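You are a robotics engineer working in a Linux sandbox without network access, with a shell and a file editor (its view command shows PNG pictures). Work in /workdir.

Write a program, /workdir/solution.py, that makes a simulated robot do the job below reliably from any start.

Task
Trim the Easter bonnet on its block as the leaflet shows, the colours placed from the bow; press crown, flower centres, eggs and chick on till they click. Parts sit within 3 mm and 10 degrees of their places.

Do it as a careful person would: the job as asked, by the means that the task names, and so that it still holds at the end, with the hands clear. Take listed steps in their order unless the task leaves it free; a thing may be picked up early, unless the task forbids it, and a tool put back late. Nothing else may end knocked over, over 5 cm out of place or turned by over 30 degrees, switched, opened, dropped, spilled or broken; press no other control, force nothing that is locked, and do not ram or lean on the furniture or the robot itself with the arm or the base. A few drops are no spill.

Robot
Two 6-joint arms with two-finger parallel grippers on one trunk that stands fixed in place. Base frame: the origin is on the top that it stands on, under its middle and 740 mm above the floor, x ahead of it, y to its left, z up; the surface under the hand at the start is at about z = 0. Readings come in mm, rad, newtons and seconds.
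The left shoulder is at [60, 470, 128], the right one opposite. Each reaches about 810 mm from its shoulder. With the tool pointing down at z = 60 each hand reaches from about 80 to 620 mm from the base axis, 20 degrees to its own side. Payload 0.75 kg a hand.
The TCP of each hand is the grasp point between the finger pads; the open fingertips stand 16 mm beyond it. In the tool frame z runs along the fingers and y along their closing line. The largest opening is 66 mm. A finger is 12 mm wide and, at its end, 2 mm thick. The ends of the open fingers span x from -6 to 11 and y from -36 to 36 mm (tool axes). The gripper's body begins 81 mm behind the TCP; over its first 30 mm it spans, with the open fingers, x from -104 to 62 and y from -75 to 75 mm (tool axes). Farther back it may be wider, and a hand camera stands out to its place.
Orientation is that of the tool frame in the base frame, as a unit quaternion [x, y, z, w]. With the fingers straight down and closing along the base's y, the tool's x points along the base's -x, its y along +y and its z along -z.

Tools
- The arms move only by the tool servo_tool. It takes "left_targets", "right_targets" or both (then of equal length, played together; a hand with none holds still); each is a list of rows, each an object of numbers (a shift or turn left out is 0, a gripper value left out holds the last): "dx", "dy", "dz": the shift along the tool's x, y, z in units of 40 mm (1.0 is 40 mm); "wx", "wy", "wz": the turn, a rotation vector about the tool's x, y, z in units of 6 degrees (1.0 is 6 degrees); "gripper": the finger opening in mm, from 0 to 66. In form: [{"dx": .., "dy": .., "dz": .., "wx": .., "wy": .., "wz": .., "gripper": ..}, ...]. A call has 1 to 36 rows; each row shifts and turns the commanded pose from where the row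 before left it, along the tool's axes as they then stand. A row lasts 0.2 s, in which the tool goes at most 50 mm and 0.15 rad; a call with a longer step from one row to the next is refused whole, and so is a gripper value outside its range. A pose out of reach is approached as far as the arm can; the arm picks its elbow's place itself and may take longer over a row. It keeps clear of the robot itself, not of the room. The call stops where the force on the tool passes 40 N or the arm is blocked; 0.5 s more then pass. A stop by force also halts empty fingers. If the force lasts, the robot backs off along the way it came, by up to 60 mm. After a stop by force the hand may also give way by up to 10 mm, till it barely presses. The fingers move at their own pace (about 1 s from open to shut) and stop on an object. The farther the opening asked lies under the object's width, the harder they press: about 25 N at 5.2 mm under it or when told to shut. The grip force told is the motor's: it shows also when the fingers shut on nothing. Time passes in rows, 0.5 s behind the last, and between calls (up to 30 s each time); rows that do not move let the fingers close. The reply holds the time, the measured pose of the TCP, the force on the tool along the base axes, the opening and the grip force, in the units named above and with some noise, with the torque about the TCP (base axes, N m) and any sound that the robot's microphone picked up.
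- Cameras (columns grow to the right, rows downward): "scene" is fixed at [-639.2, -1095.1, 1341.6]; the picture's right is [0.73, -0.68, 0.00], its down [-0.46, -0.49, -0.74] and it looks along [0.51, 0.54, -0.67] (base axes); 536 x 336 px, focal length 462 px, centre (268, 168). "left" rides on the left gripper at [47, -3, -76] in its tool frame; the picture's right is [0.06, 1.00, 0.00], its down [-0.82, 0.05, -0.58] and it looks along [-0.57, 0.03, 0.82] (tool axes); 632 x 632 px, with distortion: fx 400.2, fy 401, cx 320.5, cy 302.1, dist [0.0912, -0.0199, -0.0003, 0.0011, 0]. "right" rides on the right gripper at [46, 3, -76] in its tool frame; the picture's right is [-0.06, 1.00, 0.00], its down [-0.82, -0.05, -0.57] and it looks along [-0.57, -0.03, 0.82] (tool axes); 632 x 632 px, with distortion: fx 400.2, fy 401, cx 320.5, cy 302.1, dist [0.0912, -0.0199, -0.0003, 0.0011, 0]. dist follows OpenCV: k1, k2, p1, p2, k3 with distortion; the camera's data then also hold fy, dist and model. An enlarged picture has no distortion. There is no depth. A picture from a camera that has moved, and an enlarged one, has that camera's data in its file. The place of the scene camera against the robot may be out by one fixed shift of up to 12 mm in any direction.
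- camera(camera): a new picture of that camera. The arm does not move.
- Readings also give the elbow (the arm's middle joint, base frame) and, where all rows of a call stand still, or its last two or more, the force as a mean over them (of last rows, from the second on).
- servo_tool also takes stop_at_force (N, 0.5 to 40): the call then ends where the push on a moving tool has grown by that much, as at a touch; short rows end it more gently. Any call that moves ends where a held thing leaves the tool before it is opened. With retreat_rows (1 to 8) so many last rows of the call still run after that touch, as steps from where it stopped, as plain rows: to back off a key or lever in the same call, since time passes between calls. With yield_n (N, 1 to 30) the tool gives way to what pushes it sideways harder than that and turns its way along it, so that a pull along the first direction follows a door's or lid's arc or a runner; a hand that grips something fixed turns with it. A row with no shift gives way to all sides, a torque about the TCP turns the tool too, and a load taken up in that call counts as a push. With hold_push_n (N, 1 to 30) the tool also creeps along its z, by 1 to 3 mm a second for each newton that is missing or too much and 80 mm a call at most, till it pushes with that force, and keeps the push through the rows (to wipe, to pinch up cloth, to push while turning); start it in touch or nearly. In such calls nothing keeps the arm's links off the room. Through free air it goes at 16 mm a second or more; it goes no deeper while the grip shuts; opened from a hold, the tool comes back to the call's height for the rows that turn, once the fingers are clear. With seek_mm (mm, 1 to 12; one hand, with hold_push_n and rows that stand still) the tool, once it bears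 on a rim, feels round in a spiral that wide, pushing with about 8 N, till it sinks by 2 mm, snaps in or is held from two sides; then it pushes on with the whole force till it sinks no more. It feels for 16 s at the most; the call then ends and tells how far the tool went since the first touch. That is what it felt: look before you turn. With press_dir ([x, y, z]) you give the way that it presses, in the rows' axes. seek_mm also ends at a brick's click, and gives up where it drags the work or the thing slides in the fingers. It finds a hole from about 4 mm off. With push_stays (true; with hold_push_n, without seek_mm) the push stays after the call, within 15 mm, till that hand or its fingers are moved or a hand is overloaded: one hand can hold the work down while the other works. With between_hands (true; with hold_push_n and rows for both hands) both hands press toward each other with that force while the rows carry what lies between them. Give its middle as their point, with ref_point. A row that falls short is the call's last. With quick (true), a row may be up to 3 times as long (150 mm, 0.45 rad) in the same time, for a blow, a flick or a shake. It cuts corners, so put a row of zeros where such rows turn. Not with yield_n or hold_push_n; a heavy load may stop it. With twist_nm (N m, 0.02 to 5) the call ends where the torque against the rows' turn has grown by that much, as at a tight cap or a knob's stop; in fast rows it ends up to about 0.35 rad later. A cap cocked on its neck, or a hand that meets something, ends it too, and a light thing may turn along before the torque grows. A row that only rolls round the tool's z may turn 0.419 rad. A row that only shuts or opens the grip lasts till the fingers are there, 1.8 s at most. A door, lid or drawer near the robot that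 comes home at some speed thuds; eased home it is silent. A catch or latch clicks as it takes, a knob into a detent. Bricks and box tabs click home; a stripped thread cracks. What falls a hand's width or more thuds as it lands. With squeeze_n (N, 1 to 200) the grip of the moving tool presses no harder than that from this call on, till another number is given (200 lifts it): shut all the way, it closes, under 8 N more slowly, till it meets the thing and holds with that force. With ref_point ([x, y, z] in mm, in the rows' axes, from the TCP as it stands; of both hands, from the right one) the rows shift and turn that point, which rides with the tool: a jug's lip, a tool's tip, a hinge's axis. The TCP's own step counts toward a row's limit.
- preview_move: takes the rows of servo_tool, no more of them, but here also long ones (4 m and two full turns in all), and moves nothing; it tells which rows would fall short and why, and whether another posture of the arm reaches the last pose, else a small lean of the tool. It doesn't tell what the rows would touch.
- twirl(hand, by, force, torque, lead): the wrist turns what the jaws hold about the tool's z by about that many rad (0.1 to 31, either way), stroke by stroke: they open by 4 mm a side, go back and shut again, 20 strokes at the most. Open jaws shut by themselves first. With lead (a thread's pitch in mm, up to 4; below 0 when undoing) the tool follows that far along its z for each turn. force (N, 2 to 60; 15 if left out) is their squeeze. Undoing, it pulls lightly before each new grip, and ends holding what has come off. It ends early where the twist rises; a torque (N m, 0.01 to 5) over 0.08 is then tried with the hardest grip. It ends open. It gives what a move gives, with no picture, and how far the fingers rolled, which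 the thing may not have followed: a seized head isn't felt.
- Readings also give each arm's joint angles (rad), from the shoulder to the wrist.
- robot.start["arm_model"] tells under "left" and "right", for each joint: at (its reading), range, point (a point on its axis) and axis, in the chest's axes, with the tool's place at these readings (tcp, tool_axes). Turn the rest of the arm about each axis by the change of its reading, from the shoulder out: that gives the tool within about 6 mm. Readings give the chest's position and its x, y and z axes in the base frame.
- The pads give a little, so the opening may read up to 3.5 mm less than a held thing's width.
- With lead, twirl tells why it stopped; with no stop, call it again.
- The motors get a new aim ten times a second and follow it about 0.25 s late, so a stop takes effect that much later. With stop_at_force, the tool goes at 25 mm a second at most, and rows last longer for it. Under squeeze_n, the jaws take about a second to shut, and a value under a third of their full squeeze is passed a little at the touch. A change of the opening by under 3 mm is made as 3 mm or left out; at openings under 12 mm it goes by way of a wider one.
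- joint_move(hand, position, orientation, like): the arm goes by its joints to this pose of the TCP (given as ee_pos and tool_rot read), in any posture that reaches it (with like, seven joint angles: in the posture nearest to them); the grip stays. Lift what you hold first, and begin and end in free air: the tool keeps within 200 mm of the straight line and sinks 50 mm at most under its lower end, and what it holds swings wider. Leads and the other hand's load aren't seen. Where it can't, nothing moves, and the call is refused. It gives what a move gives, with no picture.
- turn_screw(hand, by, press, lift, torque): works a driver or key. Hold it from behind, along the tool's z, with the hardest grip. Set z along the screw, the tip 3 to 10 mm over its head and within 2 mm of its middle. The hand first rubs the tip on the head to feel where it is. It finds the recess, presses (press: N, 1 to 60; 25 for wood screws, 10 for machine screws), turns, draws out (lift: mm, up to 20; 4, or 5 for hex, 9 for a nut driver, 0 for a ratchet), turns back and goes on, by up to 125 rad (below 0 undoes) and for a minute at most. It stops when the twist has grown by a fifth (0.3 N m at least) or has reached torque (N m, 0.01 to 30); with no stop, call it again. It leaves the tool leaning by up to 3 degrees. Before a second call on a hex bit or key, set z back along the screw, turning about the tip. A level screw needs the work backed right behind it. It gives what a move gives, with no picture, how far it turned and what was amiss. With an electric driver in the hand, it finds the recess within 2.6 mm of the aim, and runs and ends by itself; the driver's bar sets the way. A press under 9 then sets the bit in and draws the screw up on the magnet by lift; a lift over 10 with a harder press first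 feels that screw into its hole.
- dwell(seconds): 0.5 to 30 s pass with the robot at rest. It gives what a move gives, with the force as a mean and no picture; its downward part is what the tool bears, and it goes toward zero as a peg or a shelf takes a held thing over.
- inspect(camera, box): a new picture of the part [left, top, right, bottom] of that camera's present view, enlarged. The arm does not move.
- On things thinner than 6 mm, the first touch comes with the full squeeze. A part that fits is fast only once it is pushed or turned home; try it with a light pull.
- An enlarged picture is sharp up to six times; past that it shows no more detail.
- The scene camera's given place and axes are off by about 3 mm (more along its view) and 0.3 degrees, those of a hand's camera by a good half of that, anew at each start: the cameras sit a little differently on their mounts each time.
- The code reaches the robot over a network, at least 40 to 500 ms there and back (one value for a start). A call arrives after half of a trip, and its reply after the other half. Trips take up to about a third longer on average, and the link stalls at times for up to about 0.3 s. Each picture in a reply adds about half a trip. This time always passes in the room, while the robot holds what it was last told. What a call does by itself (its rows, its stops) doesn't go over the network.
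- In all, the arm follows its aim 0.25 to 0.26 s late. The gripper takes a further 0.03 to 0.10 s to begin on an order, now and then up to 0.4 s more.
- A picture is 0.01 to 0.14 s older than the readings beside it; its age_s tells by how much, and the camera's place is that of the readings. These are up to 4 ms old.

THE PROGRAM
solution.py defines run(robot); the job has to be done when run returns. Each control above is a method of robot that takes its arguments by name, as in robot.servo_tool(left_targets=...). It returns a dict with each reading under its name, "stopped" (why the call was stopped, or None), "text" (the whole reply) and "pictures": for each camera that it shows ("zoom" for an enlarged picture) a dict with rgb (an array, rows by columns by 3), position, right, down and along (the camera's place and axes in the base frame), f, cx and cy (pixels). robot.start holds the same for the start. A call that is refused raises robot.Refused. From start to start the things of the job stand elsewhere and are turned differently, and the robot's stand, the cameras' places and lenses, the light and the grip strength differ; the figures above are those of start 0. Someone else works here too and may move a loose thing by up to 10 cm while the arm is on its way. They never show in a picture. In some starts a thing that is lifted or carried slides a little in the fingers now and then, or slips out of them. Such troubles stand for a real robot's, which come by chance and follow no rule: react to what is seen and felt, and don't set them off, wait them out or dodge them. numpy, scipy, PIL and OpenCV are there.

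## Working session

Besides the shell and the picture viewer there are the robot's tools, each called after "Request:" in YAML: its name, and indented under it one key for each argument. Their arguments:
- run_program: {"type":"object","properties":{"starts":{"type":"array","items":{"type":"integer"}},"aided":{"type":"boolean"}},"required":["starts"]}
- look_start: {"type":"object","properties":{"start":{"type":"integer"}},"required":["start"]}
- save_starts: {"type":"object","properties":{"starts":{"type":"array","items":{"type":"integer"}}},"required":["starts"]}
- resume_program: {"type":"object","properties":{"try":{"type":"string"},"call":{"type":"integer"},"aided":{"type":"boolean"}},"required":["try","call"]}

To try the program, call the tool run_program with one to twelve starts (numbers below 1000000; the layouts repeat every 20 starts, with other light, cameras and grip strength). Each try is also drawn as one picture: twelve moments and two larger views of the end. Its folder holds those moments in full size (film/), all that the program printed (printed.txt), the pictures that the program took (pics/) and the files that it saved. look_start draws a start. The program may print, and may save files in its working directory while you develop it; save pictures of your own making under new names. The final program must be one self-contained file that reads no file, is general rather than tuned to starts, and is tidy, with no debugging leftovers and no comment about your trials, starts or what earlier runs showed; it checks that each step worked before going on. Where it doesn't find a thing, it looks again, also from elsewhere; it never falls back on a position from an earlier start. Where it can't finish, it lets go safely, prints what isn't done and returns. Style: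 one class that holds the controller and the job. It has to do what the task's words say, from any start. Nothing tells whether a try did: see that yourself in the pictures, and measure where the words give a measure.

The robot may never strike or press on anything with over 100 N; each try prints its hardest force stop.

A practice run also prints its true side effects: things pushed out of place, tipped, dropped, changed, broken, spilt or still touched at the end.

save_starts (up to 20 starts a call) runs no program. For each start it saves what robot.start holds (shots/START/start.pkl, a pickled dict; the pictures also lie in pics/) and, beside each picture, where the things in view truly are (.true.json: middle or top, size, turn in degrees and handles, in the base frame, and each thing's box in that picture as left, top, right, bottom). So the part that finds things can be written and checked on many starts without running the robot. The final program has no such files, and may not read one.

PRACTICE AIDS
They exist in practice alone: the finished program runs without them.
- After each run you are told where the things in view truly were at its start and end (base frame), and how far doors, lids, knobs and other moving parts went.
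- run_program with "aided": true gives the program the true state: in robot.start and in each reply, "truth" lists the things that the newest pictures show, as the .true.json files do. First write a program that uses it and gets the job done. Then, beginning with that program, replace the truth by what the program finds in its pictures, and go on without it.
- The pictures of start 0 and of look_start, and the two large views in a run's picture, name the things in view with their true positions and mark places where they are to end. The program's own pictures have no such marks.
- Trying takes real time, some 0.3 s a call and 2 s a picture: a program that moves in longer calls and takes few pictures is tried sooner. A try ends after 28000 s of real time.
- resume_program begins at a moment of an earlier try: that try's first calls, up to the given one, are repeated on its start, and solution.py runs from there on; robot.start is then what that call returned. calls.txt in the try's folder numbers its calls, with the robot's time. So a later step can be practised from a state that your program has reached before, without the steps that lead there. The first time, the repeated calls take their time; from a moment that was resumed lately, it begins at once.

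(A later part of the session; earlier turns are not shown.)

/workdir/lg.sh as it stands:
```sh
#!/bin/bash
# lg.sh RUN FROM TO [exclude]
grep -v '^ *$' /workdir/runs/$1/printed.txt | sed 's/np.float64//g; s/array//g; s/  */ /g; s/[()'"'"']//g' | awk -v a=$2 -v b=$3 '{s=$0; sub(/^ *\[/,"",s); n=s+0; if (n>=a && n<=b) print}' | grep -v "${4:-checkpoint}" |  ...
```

```bash
cd /workdir; cat src/55_look.py src/60_plan.py
```

```text
    def isolate(self, view, thing, placed=True):
        """The picture without the things that could be taken for this one by their colour, nor what it lies under."""
        brim, crown = self.the("brim"), self.the("crown")
        masked = self.without(view, [other for other in self.things if other is not thing and other.known != LOST
                                     and other is not brim and is_colour(LABEL[other.sort[1]], thing.sort[1])])
        if thing.kind == "nest" and brim.step:
            masked.label = np.where(silhouette(view, RIM, brim.frame), view.label, masked.label)
        if thing.kind == "band" and crown.step:
            hide(masked, CROWN_HEAD, crown.frame)
        if placed and thing.kind != "block" and middle(thing.kind, thing.frame)[2] < 30:
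            hide(masked, RIM if brim.step else BLOCK_FACE, shifted(self.the("block").frame, UP * (BLOCK_TOP - 2)))
        return masked

    def look_at(self, place, distance, earlier=(), wish=None, ignored=()):
        """A clear picture of the place from that far: along other lines than the earlier views, or along the wished one."""
        room, hollow, options = self.room(), self.room(*ignored, hollow=True), []
        leans, rolls = np.meshgrid(np.arange(-30, 46, 15) * DEG, np.arange(-150, 151, 25) * DEG)
        for hand in HANDS:
            rot = downward(heading(place - SHOULDER[hand]), leans.ravel()) @ spin(2, rolls.ravel())
            sight = rot @ unit(np.array([-0.4, 0, 1]))
            tools = pose(place - sight * distance - rot @ self.mounts[hand][:3, 3], rot)
            q = self.solve(tools, hand)
            rays = place - sight[:, None, None] * np.arange(12, 100, 8)[:, None, None]
            blocked = np.clip((10 - clearance(hollow, rays)) / 8, 0, 1)
            cost = norm((q - self.q[hand]) * [1.5, 1.5, 1, 0.5, 0.5, 0.35]) + 3 * (hand != self.hand) + 1.5 * blocked.sum(1)
            cost += 0.2 / np.maximum(self.leeway(q, hand), 0.01) + 6 * np.maximum(sight[:, 2] + 0.8, 0)
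            cost += sum(10 * np.maximum(0.7 - norm(sight - unit(place - view.frame[:3, 3])), 0) for view in earlier)
            cost += 0 if wish is None else 10 * norm(sight - unit(wish))
            able = (self.leeway(q, hand) > 0.08) & (leeway_in(room, tools, hand_balls(WIDEST)) > 12)
            options += [(cost[k], hand, q[k]) for k in np.flatnonzero(able)]
        if not options and distance < 300:
            return self.look_at(place, distance + 50, earlier, wish, ignored)
        if options:
            _, hand, q = min(options, key=lambda option: option[0])
            self.use(hand)
            self.travel(q, WIDEST)
        return self.look()

    def refit(self, thing):
        """Find the resting thing anew from here, about as it was. False if it isn't seen so."""
        view, form, colour = self.isolate(self.look(), thing), SHAPES[thing.kind], thing.sort[1]
        starts = [thing.frame, search(view, form, colour, [thing.frame], 8)[1][0]]
        fits = [fit([view], form, colour, start, [4, 4, 1.2, 0.02, 0.02, 0.05], (12, 6, 4, 2.5, 2)) for start in starts]
        best = max((judge([view], thing.sort, found) for found in fits), key=lambda found: found.quality)
        self.note("refit", thing.kind, best.share, best.filled, gap(best.frame, thing.frame) * [1, 1, 1, 57, 57, 57], best.shown, round(tilt(best.frame) / DEG))
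        self.show(view, (thing.kind, best.frame))
        least = 0.33 if thing.kind in CUPS and lean_of(view.tool) > 0.45 else 0.5
        if best.quality < max(0.25, least - 0.1 * len(self.failed)):
            return False
        if thing.kind == "centre" and not self.failed and belied(view, best.frame):
            return False
        thing.frame = best.frame
        return True

    def borne(self, thing, frame):
        """Whether the part can rest in that pose: not in the air, the table or a seated part, nor on the leaflet's page."""
        place, low = middle(thing.kind, frame), levels(thing.kind, frame).min()
        fall = min(low, clearance(self.room(thing), np.r_[place[:2], low][None]))
        taken = any(other.step and other.sort == thing.sort and norm(middle(other.kind, other.frame) - place) < 12
                    for other in self.things)
        return low > -12 and fall < 15 and not taken and self.heights[cell_of(place + [23, 0, 0])] <= CLUTTER_HEIGHT

    def inspect(self, thing, least=0.35):
        """Look at the thing from two sides, to learn just how it lies. False if it isn't there."""
        form, place, views = SHAPES[thing.kind], middle(thing.kind, thing.frame), []
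        for _ in range(2):
            view = self.look_at(place, 135 + 1.4 * form.radius, views, ignored=[thing])
            views.append(self.isolate(view, thing))
        found = examine(views, thing.sort, np.r_[place[:2], max(levels(thing.kind, thing.frame).min(), 0)], 28, tumbled=True)
        if found:
            self.note("inspect", thing.sort, found.share, found.filled, found.quality, middle(thing.kind, found.frame), round(tilt(found.frame) / DEG), levels(thing.kind, found.frame).min())
            for view in views:
                self.show(view, (thing.kind, found.frame))
        if not found or found.quality < least or not self.borne(thing, found.frame):
            return False
        thing.frame, thing.known = found.frame, SURE
        if thing.kind == "chick" and tilt(thing.frame) < 0.4:
            self.face(thing, views)
        return True

    def face(self, chick, views):
        """Learn which way the standing chick looks, from a picture of its face."""
        for _ in range(4):
            view, frame = max(views, key=lambda view: toward_beak(view, chick.frame)[1]), chick.frame
            for slack in (0.01, 0.01, 0.06):
                frame, clearness = toward_beak(view, frame)
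                frame = fit([view], SHAPES["chick"], "gold", frame, [3, 3, 0.7, slack, slack, 0.001], (6, 4, 2.5, 2)).frame
            chick.frame, head = frame, carry(frame, HEAD[None])[0]
            self.note("face", len(views), clearness, heading(chick.frame[:3, 0]) / DEG, tilt(frame) / DEG)
            self.show(view, ("chick", chick.frame))
            if clearness > 0.35 and unit(view.frame[:3, 3] - head) @ frame[:3, 0] > 0.2:
                break
            earlier, wish = ([], -UP - 0.7 * frame[:3, 0]) if clearness > 0.2 else (views, None)
            views.append(self.look_at(head, 140, earlier, wish, [chick]))

    def sweep(self, place):
        """Pictures of the table round the place, then under the bonnet's brim, then all over."""
        views, block = [], self.the("block").frame[:3, 3]
        for _ in range(3):
            views.append(self.look_at(place, 290, views))
            yield views[-1]
        for way in circle(1, 0, 5):
            yield self.look_at(block + 85 * way + 20 * UP, 220, wish=-way - UP)
        for hand in sorted(HANDS, key=lambda hand: hand != self.hand):
            for where in LOOKOUTS:
                self.use(hand)
                self.travel(lookout(hand, *where), WIDEST)
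                yield self.look()

    def locate(self, thing):
        """Make sure of how the thing lies; if it isn't where it was, search for it."""
        if thing.known != LOST and self.inspect(thing):
            return
        thing.known, tried = LOST, []
        sorts = [sort for sort in COUNT if sort[1] == thing.sort[1]]
        for view in self.sweep(np.r_[thing.frame[:2, 3], 20]):
            sightings = spot(self.isolate(view, thing, False), sorts, 0, True, self.the("block").frame[:3, 3])
            self.note("sweep", thing.sort, *[(found.sort[0], round(found.quality, 2), middle(found.sort[0], found.frame).round(), round(tilt(found.frame) / DEG)) for found in sightings])
            self.show(view, *[(found.sort[0], found.frame) for found in sightings])
            for found in sorted(sightings, key=lambda found: -found.quality):
                before = sum(clash(found, other) for other in tried)
                if found.sort == thing.sort and self.borne(thing, found.frame) and before < 3:
                    thing.frame = found.frame
                    if self.inspect(thing, 0.32 - 0.07 * before):
                        return self.unmap(thing)
                    tried.append(found)
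        raise RuntimeError(f"the {thing.sort[1]} {thing.kind} is nowhere to be seen")

    def unmap(self, thing):
        """Take the thing off the map, if it was put down there as clutter."""
        form, place = SHAPES[thing.kind], middle(thing.kind, thing.frame)
        if self.heights[cell_of(place)] == CLUTTER_HEIGHT:
            paint(self.heights, circle(form.radius + form.height, 0, at=place), levels(thing.kind, thing.frame).min(), np.minimum)
            self.field = distance_field(self.heights)

    def check_hold(self, view):
        """Find anew how the part sits in the fingers."""
        thing, local = self.held, altered(view, frame=self.mounts[self.hand])
        form, colour = SHAPES[thing.kind], thing.sort[1]
        if thing.kind in SOFT:
            form = squashed(form, thing.hold[1, :3], min(1, (self.opening[self.hand] + 1.7) / thing.width))

        def fitted(start, slack):
            return judge([local], thing.sort, fit([local], form, colour, start, slack, (12, 6, 4, 2.5, 2)), form)

        fits = [fitted(thing.hold, [2, 0.7, 1, 0.02, 0.08, 0.05])]
        if fits[0].quality < 0.8 * thing.hold_quality:
            pivot = pose(FINGERTIP - UP * 5)
            swung = pivot @ pose(rot=spin(1, np.arange(-70, 71, 10) * DEG)) @ inv(pivot) @ thing.hold
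            scores, starts = map(np.concatenate, zip(*(search(local, form, colour, [start], 10) for start in swung)))
            fits += [fitted(start, [4, 0.7, 4, 0.05, 0.15, 0.1]) for start in starts[np.argsort(-scores)[:4]]]
            self.note("searched")
        found = max(fits, key=lambda found: found.quality)
        self.note("hold", found.share, found.filled, gap(found.frame, thing.hold) * [1, 1, 1, 57, 57, 57], self.opening[self.hand])
        self.show(view, (form, view.tool @ found.frame))
        if self.opening[self.hand] < 0.4 * thing.width or found.filled < 0.35 or found.share < 0.3:
            thing.known = ROUGH
            raise RuntimeError("the part isn't in the fingers as it was")
        thing.hold, thing.hold_quality = found.frame, found.quality

    def move_bonnet(self, frame):
        """Take that for the brim's pose, and so for that of the block and all that sits on it."""
        self.the("brim").frame = frame
        self.the("block").frame = pose(frame[:3, 3] * [1, 1, 0])
        for thing in self.things:
            if thing.step:
                thing.frame = self.seat(thing.step)

    def check_bonnet(self, views):
        """Find the brim on the block anew, near to where it was. False if the pictures don't show it there."""
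        brim, held = self.the("brim"), [self.held] if self.held else []
        on_top = [thing for thing in self.things if thing.step and thing is not brim]
        frame = standing([*brim.frame[:2, 3], BLOCK_TOP], heading(brim.frame[:3, 0]))
        masked = [self.without(view, on_top + held) for view in views]
        rim = fit(masked, RIM, "straw", frame, BRIM_SLACK, (16, 8, 4, 2))
        form, frame = trimmed(brim, on_top), standing([*rim.frame[:2, 3], BLOCK_TOP], heading(frame[:3, 0]))
        masked = [self.without(view, [thing for thing in on_top if thing.kind in ("centre", "chick")] + held) for view in views]
        frame = frame @ pose(rot=spin(2, brim_turn(masked, form, frame)))
        found = fit(masked, form, "straw", frame, BRIM_SLACK, (6, 3, 2, 2))
        self.note("bonnet", rim.share, rim.points, gap(found.frame, brim.frame) * [1, 1, 1, 57, 57, 57], found.frame[2, 3])
        self.show(views[-1], (form, found.frame), *([(self.held.kind, views[-1].tool @ self.held.hold)] if self.held else []))
        if rim.share > 0.4:
            self.move_bonnet(found.frame)
        return rim.share > 0.4

    def review(self):
        """Make sure of where the block stands, and of where the bow of the brim on it points."""
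        block, brim, views = self.the("block"), self.the("brim"), []
        if not brim.step:
            return self.locate(block)
        for _ in range(5):
            view = self.look_at(brim.frame[:3, 3], 270, views)
            views.append(view)
            level = standing([*brim.frame[:2, 3], BLOCK_TOP], heading(brim.frame[:3, 0]))
            starts = level, search(view, RIM, "straw", [level], 110)[1][0]
            rim = max((fit([view], RIM, "straw", start, BRIM_SLACK, (24, 12, 6, 3, 2)) for start in starts), key=lambda rim: rim.points)
            frame = toward_bow(view, rim.frame)
            self.note("review", rim.share, rim.points, frame is not None and gap(frame, brim.frame) * [1, 1, 1, 57, 57, 57])
            if frame is not None and rim.share > 0.3:
                self.move_bonnet(frame)
                if self.check_bonnet([view]):
                    block.known = SURE
                    return
        if not self.the("crown").step:
            brim.step, brim.known = None, LOST
        raise RuntimeError("the brim and its bow aren't to be seen on the block")

    def in_place(self, thing, step):
        """Whether the part is where the step wants it, or needs only to be pressed down."""
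        off = gap(thing.frame, self.seat(step, thing.frame))
        twisted = thing.kind in (*CUPS, "chick") and abs(off[5]) > min(5 + len(self.failed), 8) * DEG
        self.note("in_place", thing.kind, off * [1, 1, 1, 57, 57, 57])
        return (norm(off[:2]) < 4 and -4 < off[2] < (8 if thing.kind in CLICKING else 3)
                and tilt(thing.frame) < 8 * DEG and not twisted)

    def check_seat(self, thing, step):
        """Whether the part that was just let go is seen to sit in its place."""
        view, seat = self.look(), self.seat(step, thing.frame)
        if not self.check_bonnet([self.without(view, [thing])]):
            return False
        view = self.isolate(view, thing)
        found = fit([view], SHAPES[thing.kind], thing.sort[1], seat, [3, 3, 1.5, 0.05, 0.05, 0.2], (12, 6, 4, 2.5, 2))
        self.note("seat", thing.kind, judge([view], thing.sort, found).share, found.filled)
        self.show(view, (thing.kind, found.frame))
        thing.frame = found.frame
        return judge([view], thing.sort, found).quality > 0.45 and self.in_place(thing, step)

    def check_below(self, view, step):
        """Make sure that the part is still there on which this step's part is to lie."""
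        for thing in sorted(self.stack(step), key=lambda thing: thing.frame[2, 3])[-1:]:
            share = coloured(self.without(view, [self.held]), thing.sort, thing.frame)
            self.note("below", thing.sort, share)
            if share is not None and share < 0.15:
                thing.step, thing.known = None, LOST
                raise RuntimeError(f"the {thing.sort[1]} {thing.kind} is gone from its place")

    # ------------------------------------------------------------ planning

    def effort(self, hand, tools, openings, room):
        """What it costs the hand to work at these poses: near its limits, leaning, close to things or where it has failed."""
        cost, able = np.full(len(tools), np.inf), np.flatnonzero(lean_of(tools) < MAX_LEAN)
        openings = np.broadcast_to(openings, len(tools))[able]
        spare = np.minimum(*(self.leeway(self.solve(shifted(tools[able], UP * lift), hand), hand) for lift in (0, HOVER + 10)))
        for opening in np.unique(openings[spare > 0.04]):
            mine = (spare > 0.04) & (openings == opening)
            chosen = tools[able[mine]]
            free = leeway_in(room, chosen, hand_balls(opening))
            cost[able[mine]] = 0.4 / spare[mine] + 3 * lean_of(chosen) ** 2 + np.where(free > -4.5, 5 * np.exp(-free / 2), np.inf)
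        for tool in (tool for which, tool in self.failed if which == hand):
            cost += 5 * np.exp(-(norm(tools[:, :3, 3] - tool[:3, 3]) / 20) ** 2 - (angle_between(tools, tool) / 0.4) ** 2)
        return cost

    def room_for(self, thing, hollow=False):
        """All that is in the way of taking the part: not what lies in it, nor the flowers that it lies in."""
        return self.room(thing, *(other for other in self.things if rides(thing, other) or rides(other, thing)), hollow=hollow)

    def takings(self, thing, frame):
        """For each hand, the grips on the part in that pose, its width in them and their cost; of a held part, its hold."""
        if thing is self.held and frame is thing.frame:
            return {self.hand: ((frame @ inv(thing.hold))[None], np.array([thing.width]), np.zeros(1))}
        tools, widths = grips(thing.kind, frame)
        room, options = self.room_for(thing), {}
        lifts = np.array([0, 3, 6] if frame is thing.frame and tilt(frame) > 0.5 else [0])
        end_on = (np.abs((tools[:, :3, 2] - 0.47 * tools[:, :3, 0]) @ frame[:3, 2]) > 0.95) * (tilt(frame) > 1)
        for hand in HANDS:
            costs = np.array([self.effort(hand, shifted(tools, UP * lift), astride(widths), room) + lift ** 2 / 3 for lift in lifts])
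            cost = costs.min(0) + 2 * end_on + 0.3 * (hand != self.hand)
            options[hand] = shifted(tools, np.outer(lifts[costs.argmin(0)], UP)), widths, cost
        return options

    def best_move(self, thing, frame, goals, onward, room, seating=False):
        """The cheapest way to take the part from that pose and put it at one of the goals, each with its onward cost."""
        best = SimpleNamespace(cost=np.inf)
        for hand, (tools, widths, taking) in self.takings(thing, frame).items():
            able = np.flatnonzero(taking < best.cost)
            puts = goals[:, None] @ inv(frame) @ tools[able]
            cost = self.effort(hand, puts.reshape(-1, 4, 4), np.tile(astride(widths[able], 5), len(goals)), room)
            cost = cost.reshape(puts.shape[:2]) + taking[able] + np.reshape(onward, (-1, 1))
            cost += 0.1 * np.arccos(np.clip(np.sum(puts[..., :3, 1] * tools[able, :3, 1], -1), -1, 1))
            if seating:
                cost += np.where(lean_of(puts) < SEAT_LEAN + 0.1 * bool(self.held), 10 * lean_of(puts) ** 2, np.inf)
            if cost.size and cost.min() < best.cost:
                goal, k = np.unravel_index(cost.argmin(), cost.shape)
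                best = SimpleNamespace(cost=cost.min(), hand=hand, tool=tools[able[k]], width=widths[able[k]], goal=goals[goal],
                                       seating=seating)
        return best

    def free_spots(self, thing, count=7):
        """Open places on the table, away from the bonnet but near to it and to the part."""
        spots = np.array([[x, y, 0.] for x in range(110, 480, 15) for y in range(-330, 560, 15)])
        room, block = self.room(thing), self.the("block").frame[:3, 3]
        free = np.minimum(clearance(room, spots[:, None]), norm(spots - block) - 105)
        score = np.minimum(free, 75) - 0.07 * (norm(spots - block) + norm(spots - thing.frame[:3, 3]))
        chosen = []
        for k in np.argsort(-score):
            if free[k] >= min(SHAPES[thing.kind].radius + 12, free.max()) and all(norm(spots[k] - spot) > 90 for spot in chosen):
                chosen.append(spots[k])
        return np.array(chosen[:count])

    def stack(self, step):
        """The cups that are on this step's pin."""
        return [thing for thing in self.things if thing.step and thing.step[1] == step[1] and thing.kind in (*CUPS, "nest")]

    def seat(self, step, like=None):
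        """Where the step's part belongs; of the poses that are right, the one most like the given one."""
        brim = self.the("brim")
        frame = seat_of(step, brim.frame if brim.step else pose(self.the("block").frame[:3, 3] + UP * BLOCK_TOP))
        return frame if like is None else most_like(variants(step[0][0], frame), like)

    def plan(self, thing, step):
        """The part's next move: to its seat if it is due, else upright onto the table, else to lie better than it does."""
        kind, due = thing.kind, thing.sort == step[0]
        step = next(own for own in [step, *STEPS] if own[0] == thing.sort)
        seats, room, seat_room = variants(kind, self.seat(step)), self.room(thing), self.room(thing, *self.stack(step))
        moves = [self.best_move(thing, thing.frame, seats, 0, seat_room, True)] if due else []
        if moves and moves[0].cost < (np.inf if kind == "brim" else 12):
            return moves[0]
        spots, yaws = self.free_spots(thing), np.arange(24) * np.pi / 12
        onward = [6 + min(self.best_move(thing, standing(spot, 0), seats, 0, seat_room, True).cost, 25) for spot in spots]
        uprights = np.array([standing(spot, yaws) for spot in spots])
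        moves.append(self.best_move(thing, thing.frame, uprights.reshape(-1, 4, 4), np.repeat(onward, len(yaws)), room))
        if min(move.cost for move in moves) > 30 and tilt(thing.frame) > 0.5:
            for k in np.argsort(onward)[:3]:
                if kind in ROLLING:
                    goals = tipped(kind, thing.frame, LYING[kind], spots[k], yaws[::2])
                    later = [6 + self.best_move(thing, goal, uprights[k], onward[k], room).cost for goal in goals]
                else:
                    tips = np.linspace(0.4, tilt(thing.frame), 6)
                    tips = np.array([80, 90, 100, 112]) * DEG if upturned(kind, thing.frame) else tips
                    goals = tipped(kind, thing.frame, tips, spots[k], yaws[::2, None]).reshape(-1, 4, 4)
                    later = onward[k] + 10 + 12 * tilt(goals) + 60 * np.maximum(tilt(goals) - np.pi / 2, 0) * (kind in CUPS)
                moves.append(self.best_move(thing, thing.frame, goals, later, room))
        self.note("plan", np.array([move.cost for move in moves]))
        return min(moves, key=lambda move: move.cost)

    def plan_nudge(self, thing):
        """The hand, and the two ends of a stroke of its shut fingers that pushes the part toward open ground."""
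        form, place = SHAPES[thing.kind], middle(thing.kind, thing.frame)
        size, floor = max(form.radius, form.height / 2), max(levels(thing.kind, thing.frame).min(), 0)
        full, solid, hollow = self.room(), self.room_for(thing), self.room_for(thing, True)
        rots = downward(np.arange(12)[:, None] * np.pi / 6, np.array([0, 25, 45]) * DEG).reshape(-1, 3, 3)
        options = []
        for way, (back, ahead) in product(circle(1, 0, 24), ((size + 7, 30), (size + 7, 60), (60, 60))):
            track = place + np.outer(np.linspace(10, ahead, 5), way)
            tight = max(0, min(form.radius, form.height / 2) - 3 - clearance(hollow, track))
            gain = min(clearance(solid, track[-1:]) - size, 25) - 5 * tight
            tips = np.r_[place[:2], floor + 6] + np.outer(np.linspace(-back, ahead - size, 6), way)
            tools = pose(tips[:, None] - rots @ FINGERTIP, rots)
            for hand in HANDS:
                costs = self.effort(hand, tools[1:].reshape(-1, 4, 4), 0, hollow).reshape(5, -1).max(0)
                costs += self.effort(hand, tools[0], 0, full)
                options.append((costs.min() - gain, hand, *tools[[0, -1], costs.argmin()]))
        cost, *stroke = min(options, key=lambda option: option[0])
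        self.note("nudge", cost, place, stroke[0], gap(stroke[2], stroke[1])[:3], lean_of(stroke[1]) / DEG)
        if cost == np.inf:
            raise RuntimeError(f"the {thing.sort[1]} {thing.kind} can't be reached")
        return stroke
```

```bash
cd /workdir; for s in 6 10; do echo == $s; grep -E "MISHAP|DONE" runs/058_start$s/printed.txt | sed 's/np.float64//g; s/array//g; s/  */ /g' | cut -c1-190 | tail -n 32; done
```

```text
== 6
[158 352s l] DONE (('band', 'lilac'), None)
[193 416s l] DONE (('leaf', 'green'), 80)
[222 468s l] DONE (('leaf', 'green'), 200)
[277 572s l] DONE (('leaf', 'green'), 320)
[315 631s l] DONE (('large', 'pink'), 80)
[365 716s l] DONE (('large', 'lilac'), 200)
[402 780s l] DONE (('large', 'purple'), 320)
[439 847s r] DONE (('small', 'purple'), 80)
[472 906s l] DONE (('small', 'white'), 200)
[537 1048s l] MISHAP the pink small can't be reached None [422.84 102.21 76.35] @ plan_nudge:1739 < nudge:1780 < fetch:1946 < advance:1979 < attempt:2008
[538 1053s l] MISHAP the pink small can't be reached None [423.31 101.82 100.41] @ plan_nudge:1739 < nudge:1780 < fetch:1946 < advance:1979 < attempt:2008
[539 1058s l] MISHAP the pink small can't be reached None [423.09 101.6 129.67] @ plan_nudge:1739 < nudge:1780 < fetch:1946 < advance:1979 < attempt:2008
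[540 1063s l] MISHAP the pink small can't be reached None [422.67 102.22 161.56] @ plan_nudge:1739 < nudge:1780 < fetch:1946 < advance:1979 < attempt:2008
[541 1068s l] MISHAP the pink small can't be reached None [423.46 101.72 189.65] @ plan_nudge:1739 < nudge:1780 < fetch:1946 < advance:1979 < attempt:2008
[542 1072s l] MISHAP the pink small can't be reached None [422.49 102.37 218.63] @ plan_nudge:1739 < nudge:1780 < fetch:1946 < advance:1979 < attempt:2008
[542 1072s l] MISHAP the pink small can't be reached None [422.49 102.37 218.63] @ plan_nudge:1739 < nudge:1780 < fetch:1946 < advance:1979 < attempt:2008
[542 1072s l] MISHAP the pink small can't be reached None [422.49 102.37 218.63] @ plan_nudge:1739 < nudge:1780 < fetch:1946 < advance:1979 < attempt:2008
[542 1072s l] MISHAP the pink small can't be reached None [422.49 102.37 218.63] @ plan_nudge:1739 < nudge:1780 < fetch:1946 < advance:1979 < attempt:2008
[542 1072s l] MISHAP the pink small can't be reached None [422.49 102.37 218.63] @ plan_nudge:1739 < nudge:1780 < fetch:1946 < advance:1979 < attempt:2008
[542 1072s l] MISHAP the pink small can't be reached None [422.49 102.37 218.63] @ plan_nudge:1739 < nudge:1780 < fetch:1946 < advance:1979 < attempt:2008
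[542 1072s l] MISHAP the pink small can't be reached None [422.49 102.37 218.63] @ plan_nudge:1739 < nudge:1780 < fetch:1946 < advance:1979 < attempt:2008
[542 1072s l] MISHAP the pink small can't be reached None [422.49 102.37 218.63] @ plan_nudge:1739 < nudge:1780 < fetch:1946 < advance:1979 < attempt:2008
[542 1072s l] MISHAP the pink small can't be reached None [422.49 102.37 218.63] @ plan_nudge:1739 < nudge:1780 < fetch:1946 < advance:1979 < attempt:2008
[542 1072s l] MISHAP the pink small can't be reached None [422.49 102.37 218.63] @ plan_nudge:1739 < nudge:1780 < fetch:1946 < advance:1979 < attempt:2008
[542 1072s l] MISHAP the pink small can't be reached None [422.49 102.37 218.63] @ plan_nudge:1739 < nudge:1780 < fetch:1946 < advance:1979 < attempt:2008
[542 1072s l] MISHAP the pink small can't be reached None [422.49 102.37 218.63] @ plan_nudge:1739 < nudge:1780 < fetch:1946 < advance:1979 < attempt:2008
[542 1072s l] MISHAP the pink small can't be reached None [422.49 102.37 218.63] @ plan_nudge:1739 < nudge:1780 < fetch:1946 < advance:1979 < attempt:2008
[542 1072s l] MISHAP the pink small can't be reached None [422.49 102.37 218.63] @ plan_nudge:1739 < nudge:1780 < fetch:1946 < advance:1979 < attempt:2008
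[542 1072s l] MISHAP the pink small can't be reached None [422.49 102.37 218.63] @ plan_nudge:1739 < nudge:1780 < fetch:1946 < advance:1979 < attempt:2008
[542 1072s l] MISHAP the pink small can't be reached None [422.49 102.37 218.63] @ plan_nudge:1739 < nudge:1780 < fetch:1946 < advance:1979 < attempt:2008
[542 1072s l] MISHAP the pink small can't be reached None [422.49 102.37 218.63] @ plan_nudge:1739 < nudge:1780 < fetch:1946 < advance:1979 < attempt:2008
[542 1072s l] MISHAP the pink small can't be reached None [422.49 102.37 218.63] @ plan_nudge:1739 < nudge:1780 < fetch:1946 < advance:1979 < attempt:2008
== 10
[79 218s l] MISHAP stopped in row 10 (left hand): the force on the tool passed its limit at 42 N (the readings are from after the stop); the commanded pose is now the measured one ('brim', '
[95 246s l] MISHAP stopped in row 9 (left hand): the force on the tool passed its limit at 41 N (the readings are from after the stop); the commanded pose is now the measured one ('brim', 's
[112 277s l] MISHAP stopped in row 25 (left hand): the held thing left the tool; the commanded pose is now the measured one ('brim', 'straw') [274.34 448.47 74.48] @ play:1182 < follow:1200 
[159 378s l] DONE (('brim', 'straw'), None)
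[191 438s l] DONE (('crown', 'straw'), None)
[231 517s l] DONE (('band', 'lilac'), None)
[287 646s l] DONE (('leaf', 'green'), 80)
[320 705s l] DONE (('leaf', 'green'), 200)
[395 930s r] MISHAP the lime egg is nowhere to be seen None [ 416.6 -166.53 263.98] @ locate:1510 < fetch:1936 < advance:1979 < attempt:2008
[430 1001s l] DONE (('leaf', 'green'), 320)
[484 1106s l] DONE (('large', 'pink'), 80)
[512 1158s l] DONE (('large', 'lilac'), 200)
[528 1192s l] MISHAP stopped in row 25 (left hand): the held thing left the tool; the commanded pose is now the measured one ('large', 'purple') [278.82 234.74 133.42] @ play:1182 < follow:1
[557 1266s l] MISHAP stopped in row 20 (left hand): the held thing left the tool; the commanded pose is now the measured one ('large', 'purple') [435.4 335.39 164.65] @ play:1182 < follow:12
[669 1545s l] MISHAP stopped in row 25 (left hand): the held thing left the tool; the commanded pose is now the measured one ('large', 'purple') [300.63 429.59 66.15] @ play:1182 < follow:12
[717 1664s l] MISHAP the arm didn't get there None [283.84 490.7 357.89] @ travel:1306 < look_at:1419 < inspect:1450 < locate:1495 < fetch:1936 < advance:1979 < attempt:2008
[994 2252s l] MISHAP stopped in row 15 (left hand): the held thing left the tool; the commanded pose is now the measured one ('large', 'purple') [336.2 296.27 143.54] @ play:1182 < follow:12
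[1033 2344s l] MISHAP stopped in row 31 (left hand): the held thing left the tool; the commanded pose is now the measured one ('large', 'purple') [293.35 378.74 125.99] @ play:1182 < follow:
[1085 2447s l] MISHAP the part isn't in the fingers as it was ('large', 'purple') [249.07 266.19 79.65] @ check_hold:1541 < slip_on:1862 < deliver:1962 < advance:1975 < attempt:2008
```

```bash
cd /workdir; W=190 ./lg.sh 058_start6 472 537 'checkpoint\|settled\|TEXT'
```

```text
[472 906s l] bonnet 0.87 41.0 [-0.19 -0.04 0.07 0.06 -0.01 0.27] 41.04
[472 906s l] seat small 0.97 0.95
[472 906s l] in_place small [ 0.68 0.44 0.34 -0.44 0.17 -1.25]
[472 906s l] DONE small, white, 200
[472 906s l] in_place small [ 134.58 -250.84 -46.58 -0.08 -0.64 12. ]
[472 906s l] move small, pink, 320 small, pink 6.07 left True 23.0 0.13 [419.9 -78.66 12.16] 0.75
[474 914s l] refit small 0.95 0.97 [ 1.57 1.18 -1.69 -0.03 0.35 -0.01] 0.99 0
[484 935s l] refit small 0.97 0.97 [ 0.04 0.07 -0.43 0.05 0.12 0.01] 0.99 0
[489 940s l] refit small 0.98 0.97 [ 0.1 0.07 0.03 -0.1 0.09 -0.04] 0.99 0
[490 941s l] gripped small 0.59 31.9 21.2 [-1.21 0.36 -4.89]
[492 944s l] hold 0.98 0.96 [ 0.77 -0.21 -0.19 0.67 0.02 0.19] 31.9
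[494 949s l] hold 0.96 0.96 [-0.09 -0.03 0.02 0.12 0. 0.05] 31.9
[494 949s l] bonnet 0.95 59.0 [ 0.3 -1.13 0.07 0.07 0.26 0.29] 41.11
[497 953s l] hold 0.98 0.98 [ 0.12 -0.02 -0.26 0.13 0.23 0.08] 31.9
[497 953s l] bonnet 0.97 106.0 [ 0.01 -0.19 -0.34 0.12 0.03 -0.16] 40.76
[497 953s l] below large, purple 1.0
[508 973s l] hold 0.97 0.98 [ 0.06 0.01 -0.02 -0.06 0.23 -0.09] 31.9
[508 973s l] entered [ 0.4 1.3 0.11 -0.75 -0.53 -0.7 ] [0.6, -0.6, 2.6]
[511 977s l] lowered -0.32 [ 1.14 0.62 -0.32 -0.96 -0.9 -0.68] [-2.9, 2.0, 14.5]
[515 982s l] bonnet 0.8 47.0 [ 0.05 -0.4 0.34 -0.35 -0.24 0.5 ] 41.1
[515 982s l] seat small 0.28 0.95
[520 998s l] inspect small, pink 0.17 0.86 0.13 [277.09 161.44 78.2 ] 103 61.1
[522 1001s l] sweep small, pink large, 0.45, [270., 189., 5.], 15 large, 0.57, [320., 215., 31.], 132 small, 0.47, [309., 172., 66.], 133
[527 1018s l] inspect small, pink 0.3 0.94 0.27 [296.45 173.77 70.93] 103 54.14
[529 1021s l] sweep small, pink large, 0.54, [244., 146., 35.], 128 large, 0.55, [240., 141., 24.], 81 large, 0.55, [308., 163., 8.], 17
[531 1029s l] sweep small, pink large, 0.61, [337., 109., 26.], 130 large, 0.49, [279., 114., 28.], 133 large, 0.54, [301., 211., 16.], 58
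[533 1037s l] sweep small, pink small, 0.42, [459., 136., 55.], 144 small, 0.61, [396., 115., 11.], 164 small, 0.51, [457., 138., 49.], 10
[537 1048s l] inspect small, pink 0.53 0.8 0.42 [413.53 100.78 31.24] 98 14.88
[537 1048s l] in_place small [126.76 -77.39 -17.9 -94.92 20.87 5.44]
[537 1048s l] plan [inf inf inf inf inf]
[537 1048s l] move small, pink, 320 small, pink inf [413.53 100.78 31.24] 97.72
[537 1048s l] nudge inf [413.53 100.78 31.24] left [37. 0. 0.] 0.0
[537 1048s l] MISHAP the pink small cant be reached None [422.84 102.21 76.35] @ plan_nudge:1739 < nudge:1780 < fetch:1946 < advance:1979 < attempt:2008
```

```bash
cd /workdir; cat mont.py; ls runs/058_start6 | grep -v '^v_\|^ck_\|^d_'; python mont.py 3 0.8 runs/058_start6/d_{497,508,515,520,522,537}.jpg
```

```text
import sys,cv2,numpy as np,glob
# usage: mont.py cols scale files...
cols=int(sys.argv[1]); sc=float(sys.argv[2]); fs=sys.argv[3:]
ims=[]
for f in fs:
    im=cv2.imread(f); im=cv2.resize(im,None,fx=sc,fy=sc,interpolation=cv2.INTER_CUBIC if sc>1 else cv2.INTER_AREA)
    cv2.putText(im,f.split('/')[-1][:-4],(4,16),0,0.5,(0,0,255),1,cv2.LINE_AA); ims.append(im)
H=max(i.shape[0] for i in ims);W=max(i.shape[1] for i in ims)
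rows=(len(ims)+cols-1)//cols
M=np.zeros((rows*H,cols*W,3),np.uint8)
for k,i in enumerate(ims): M[k//cols*H:k//cols*H+i.shape[0],k%cols*W:k%cols*W+i.shape[1]]=i
cv2.imwrite('/workdir/tmp/m.png',M)
calls.txt
film
film.png
pics
printed.txt
solution.py
```

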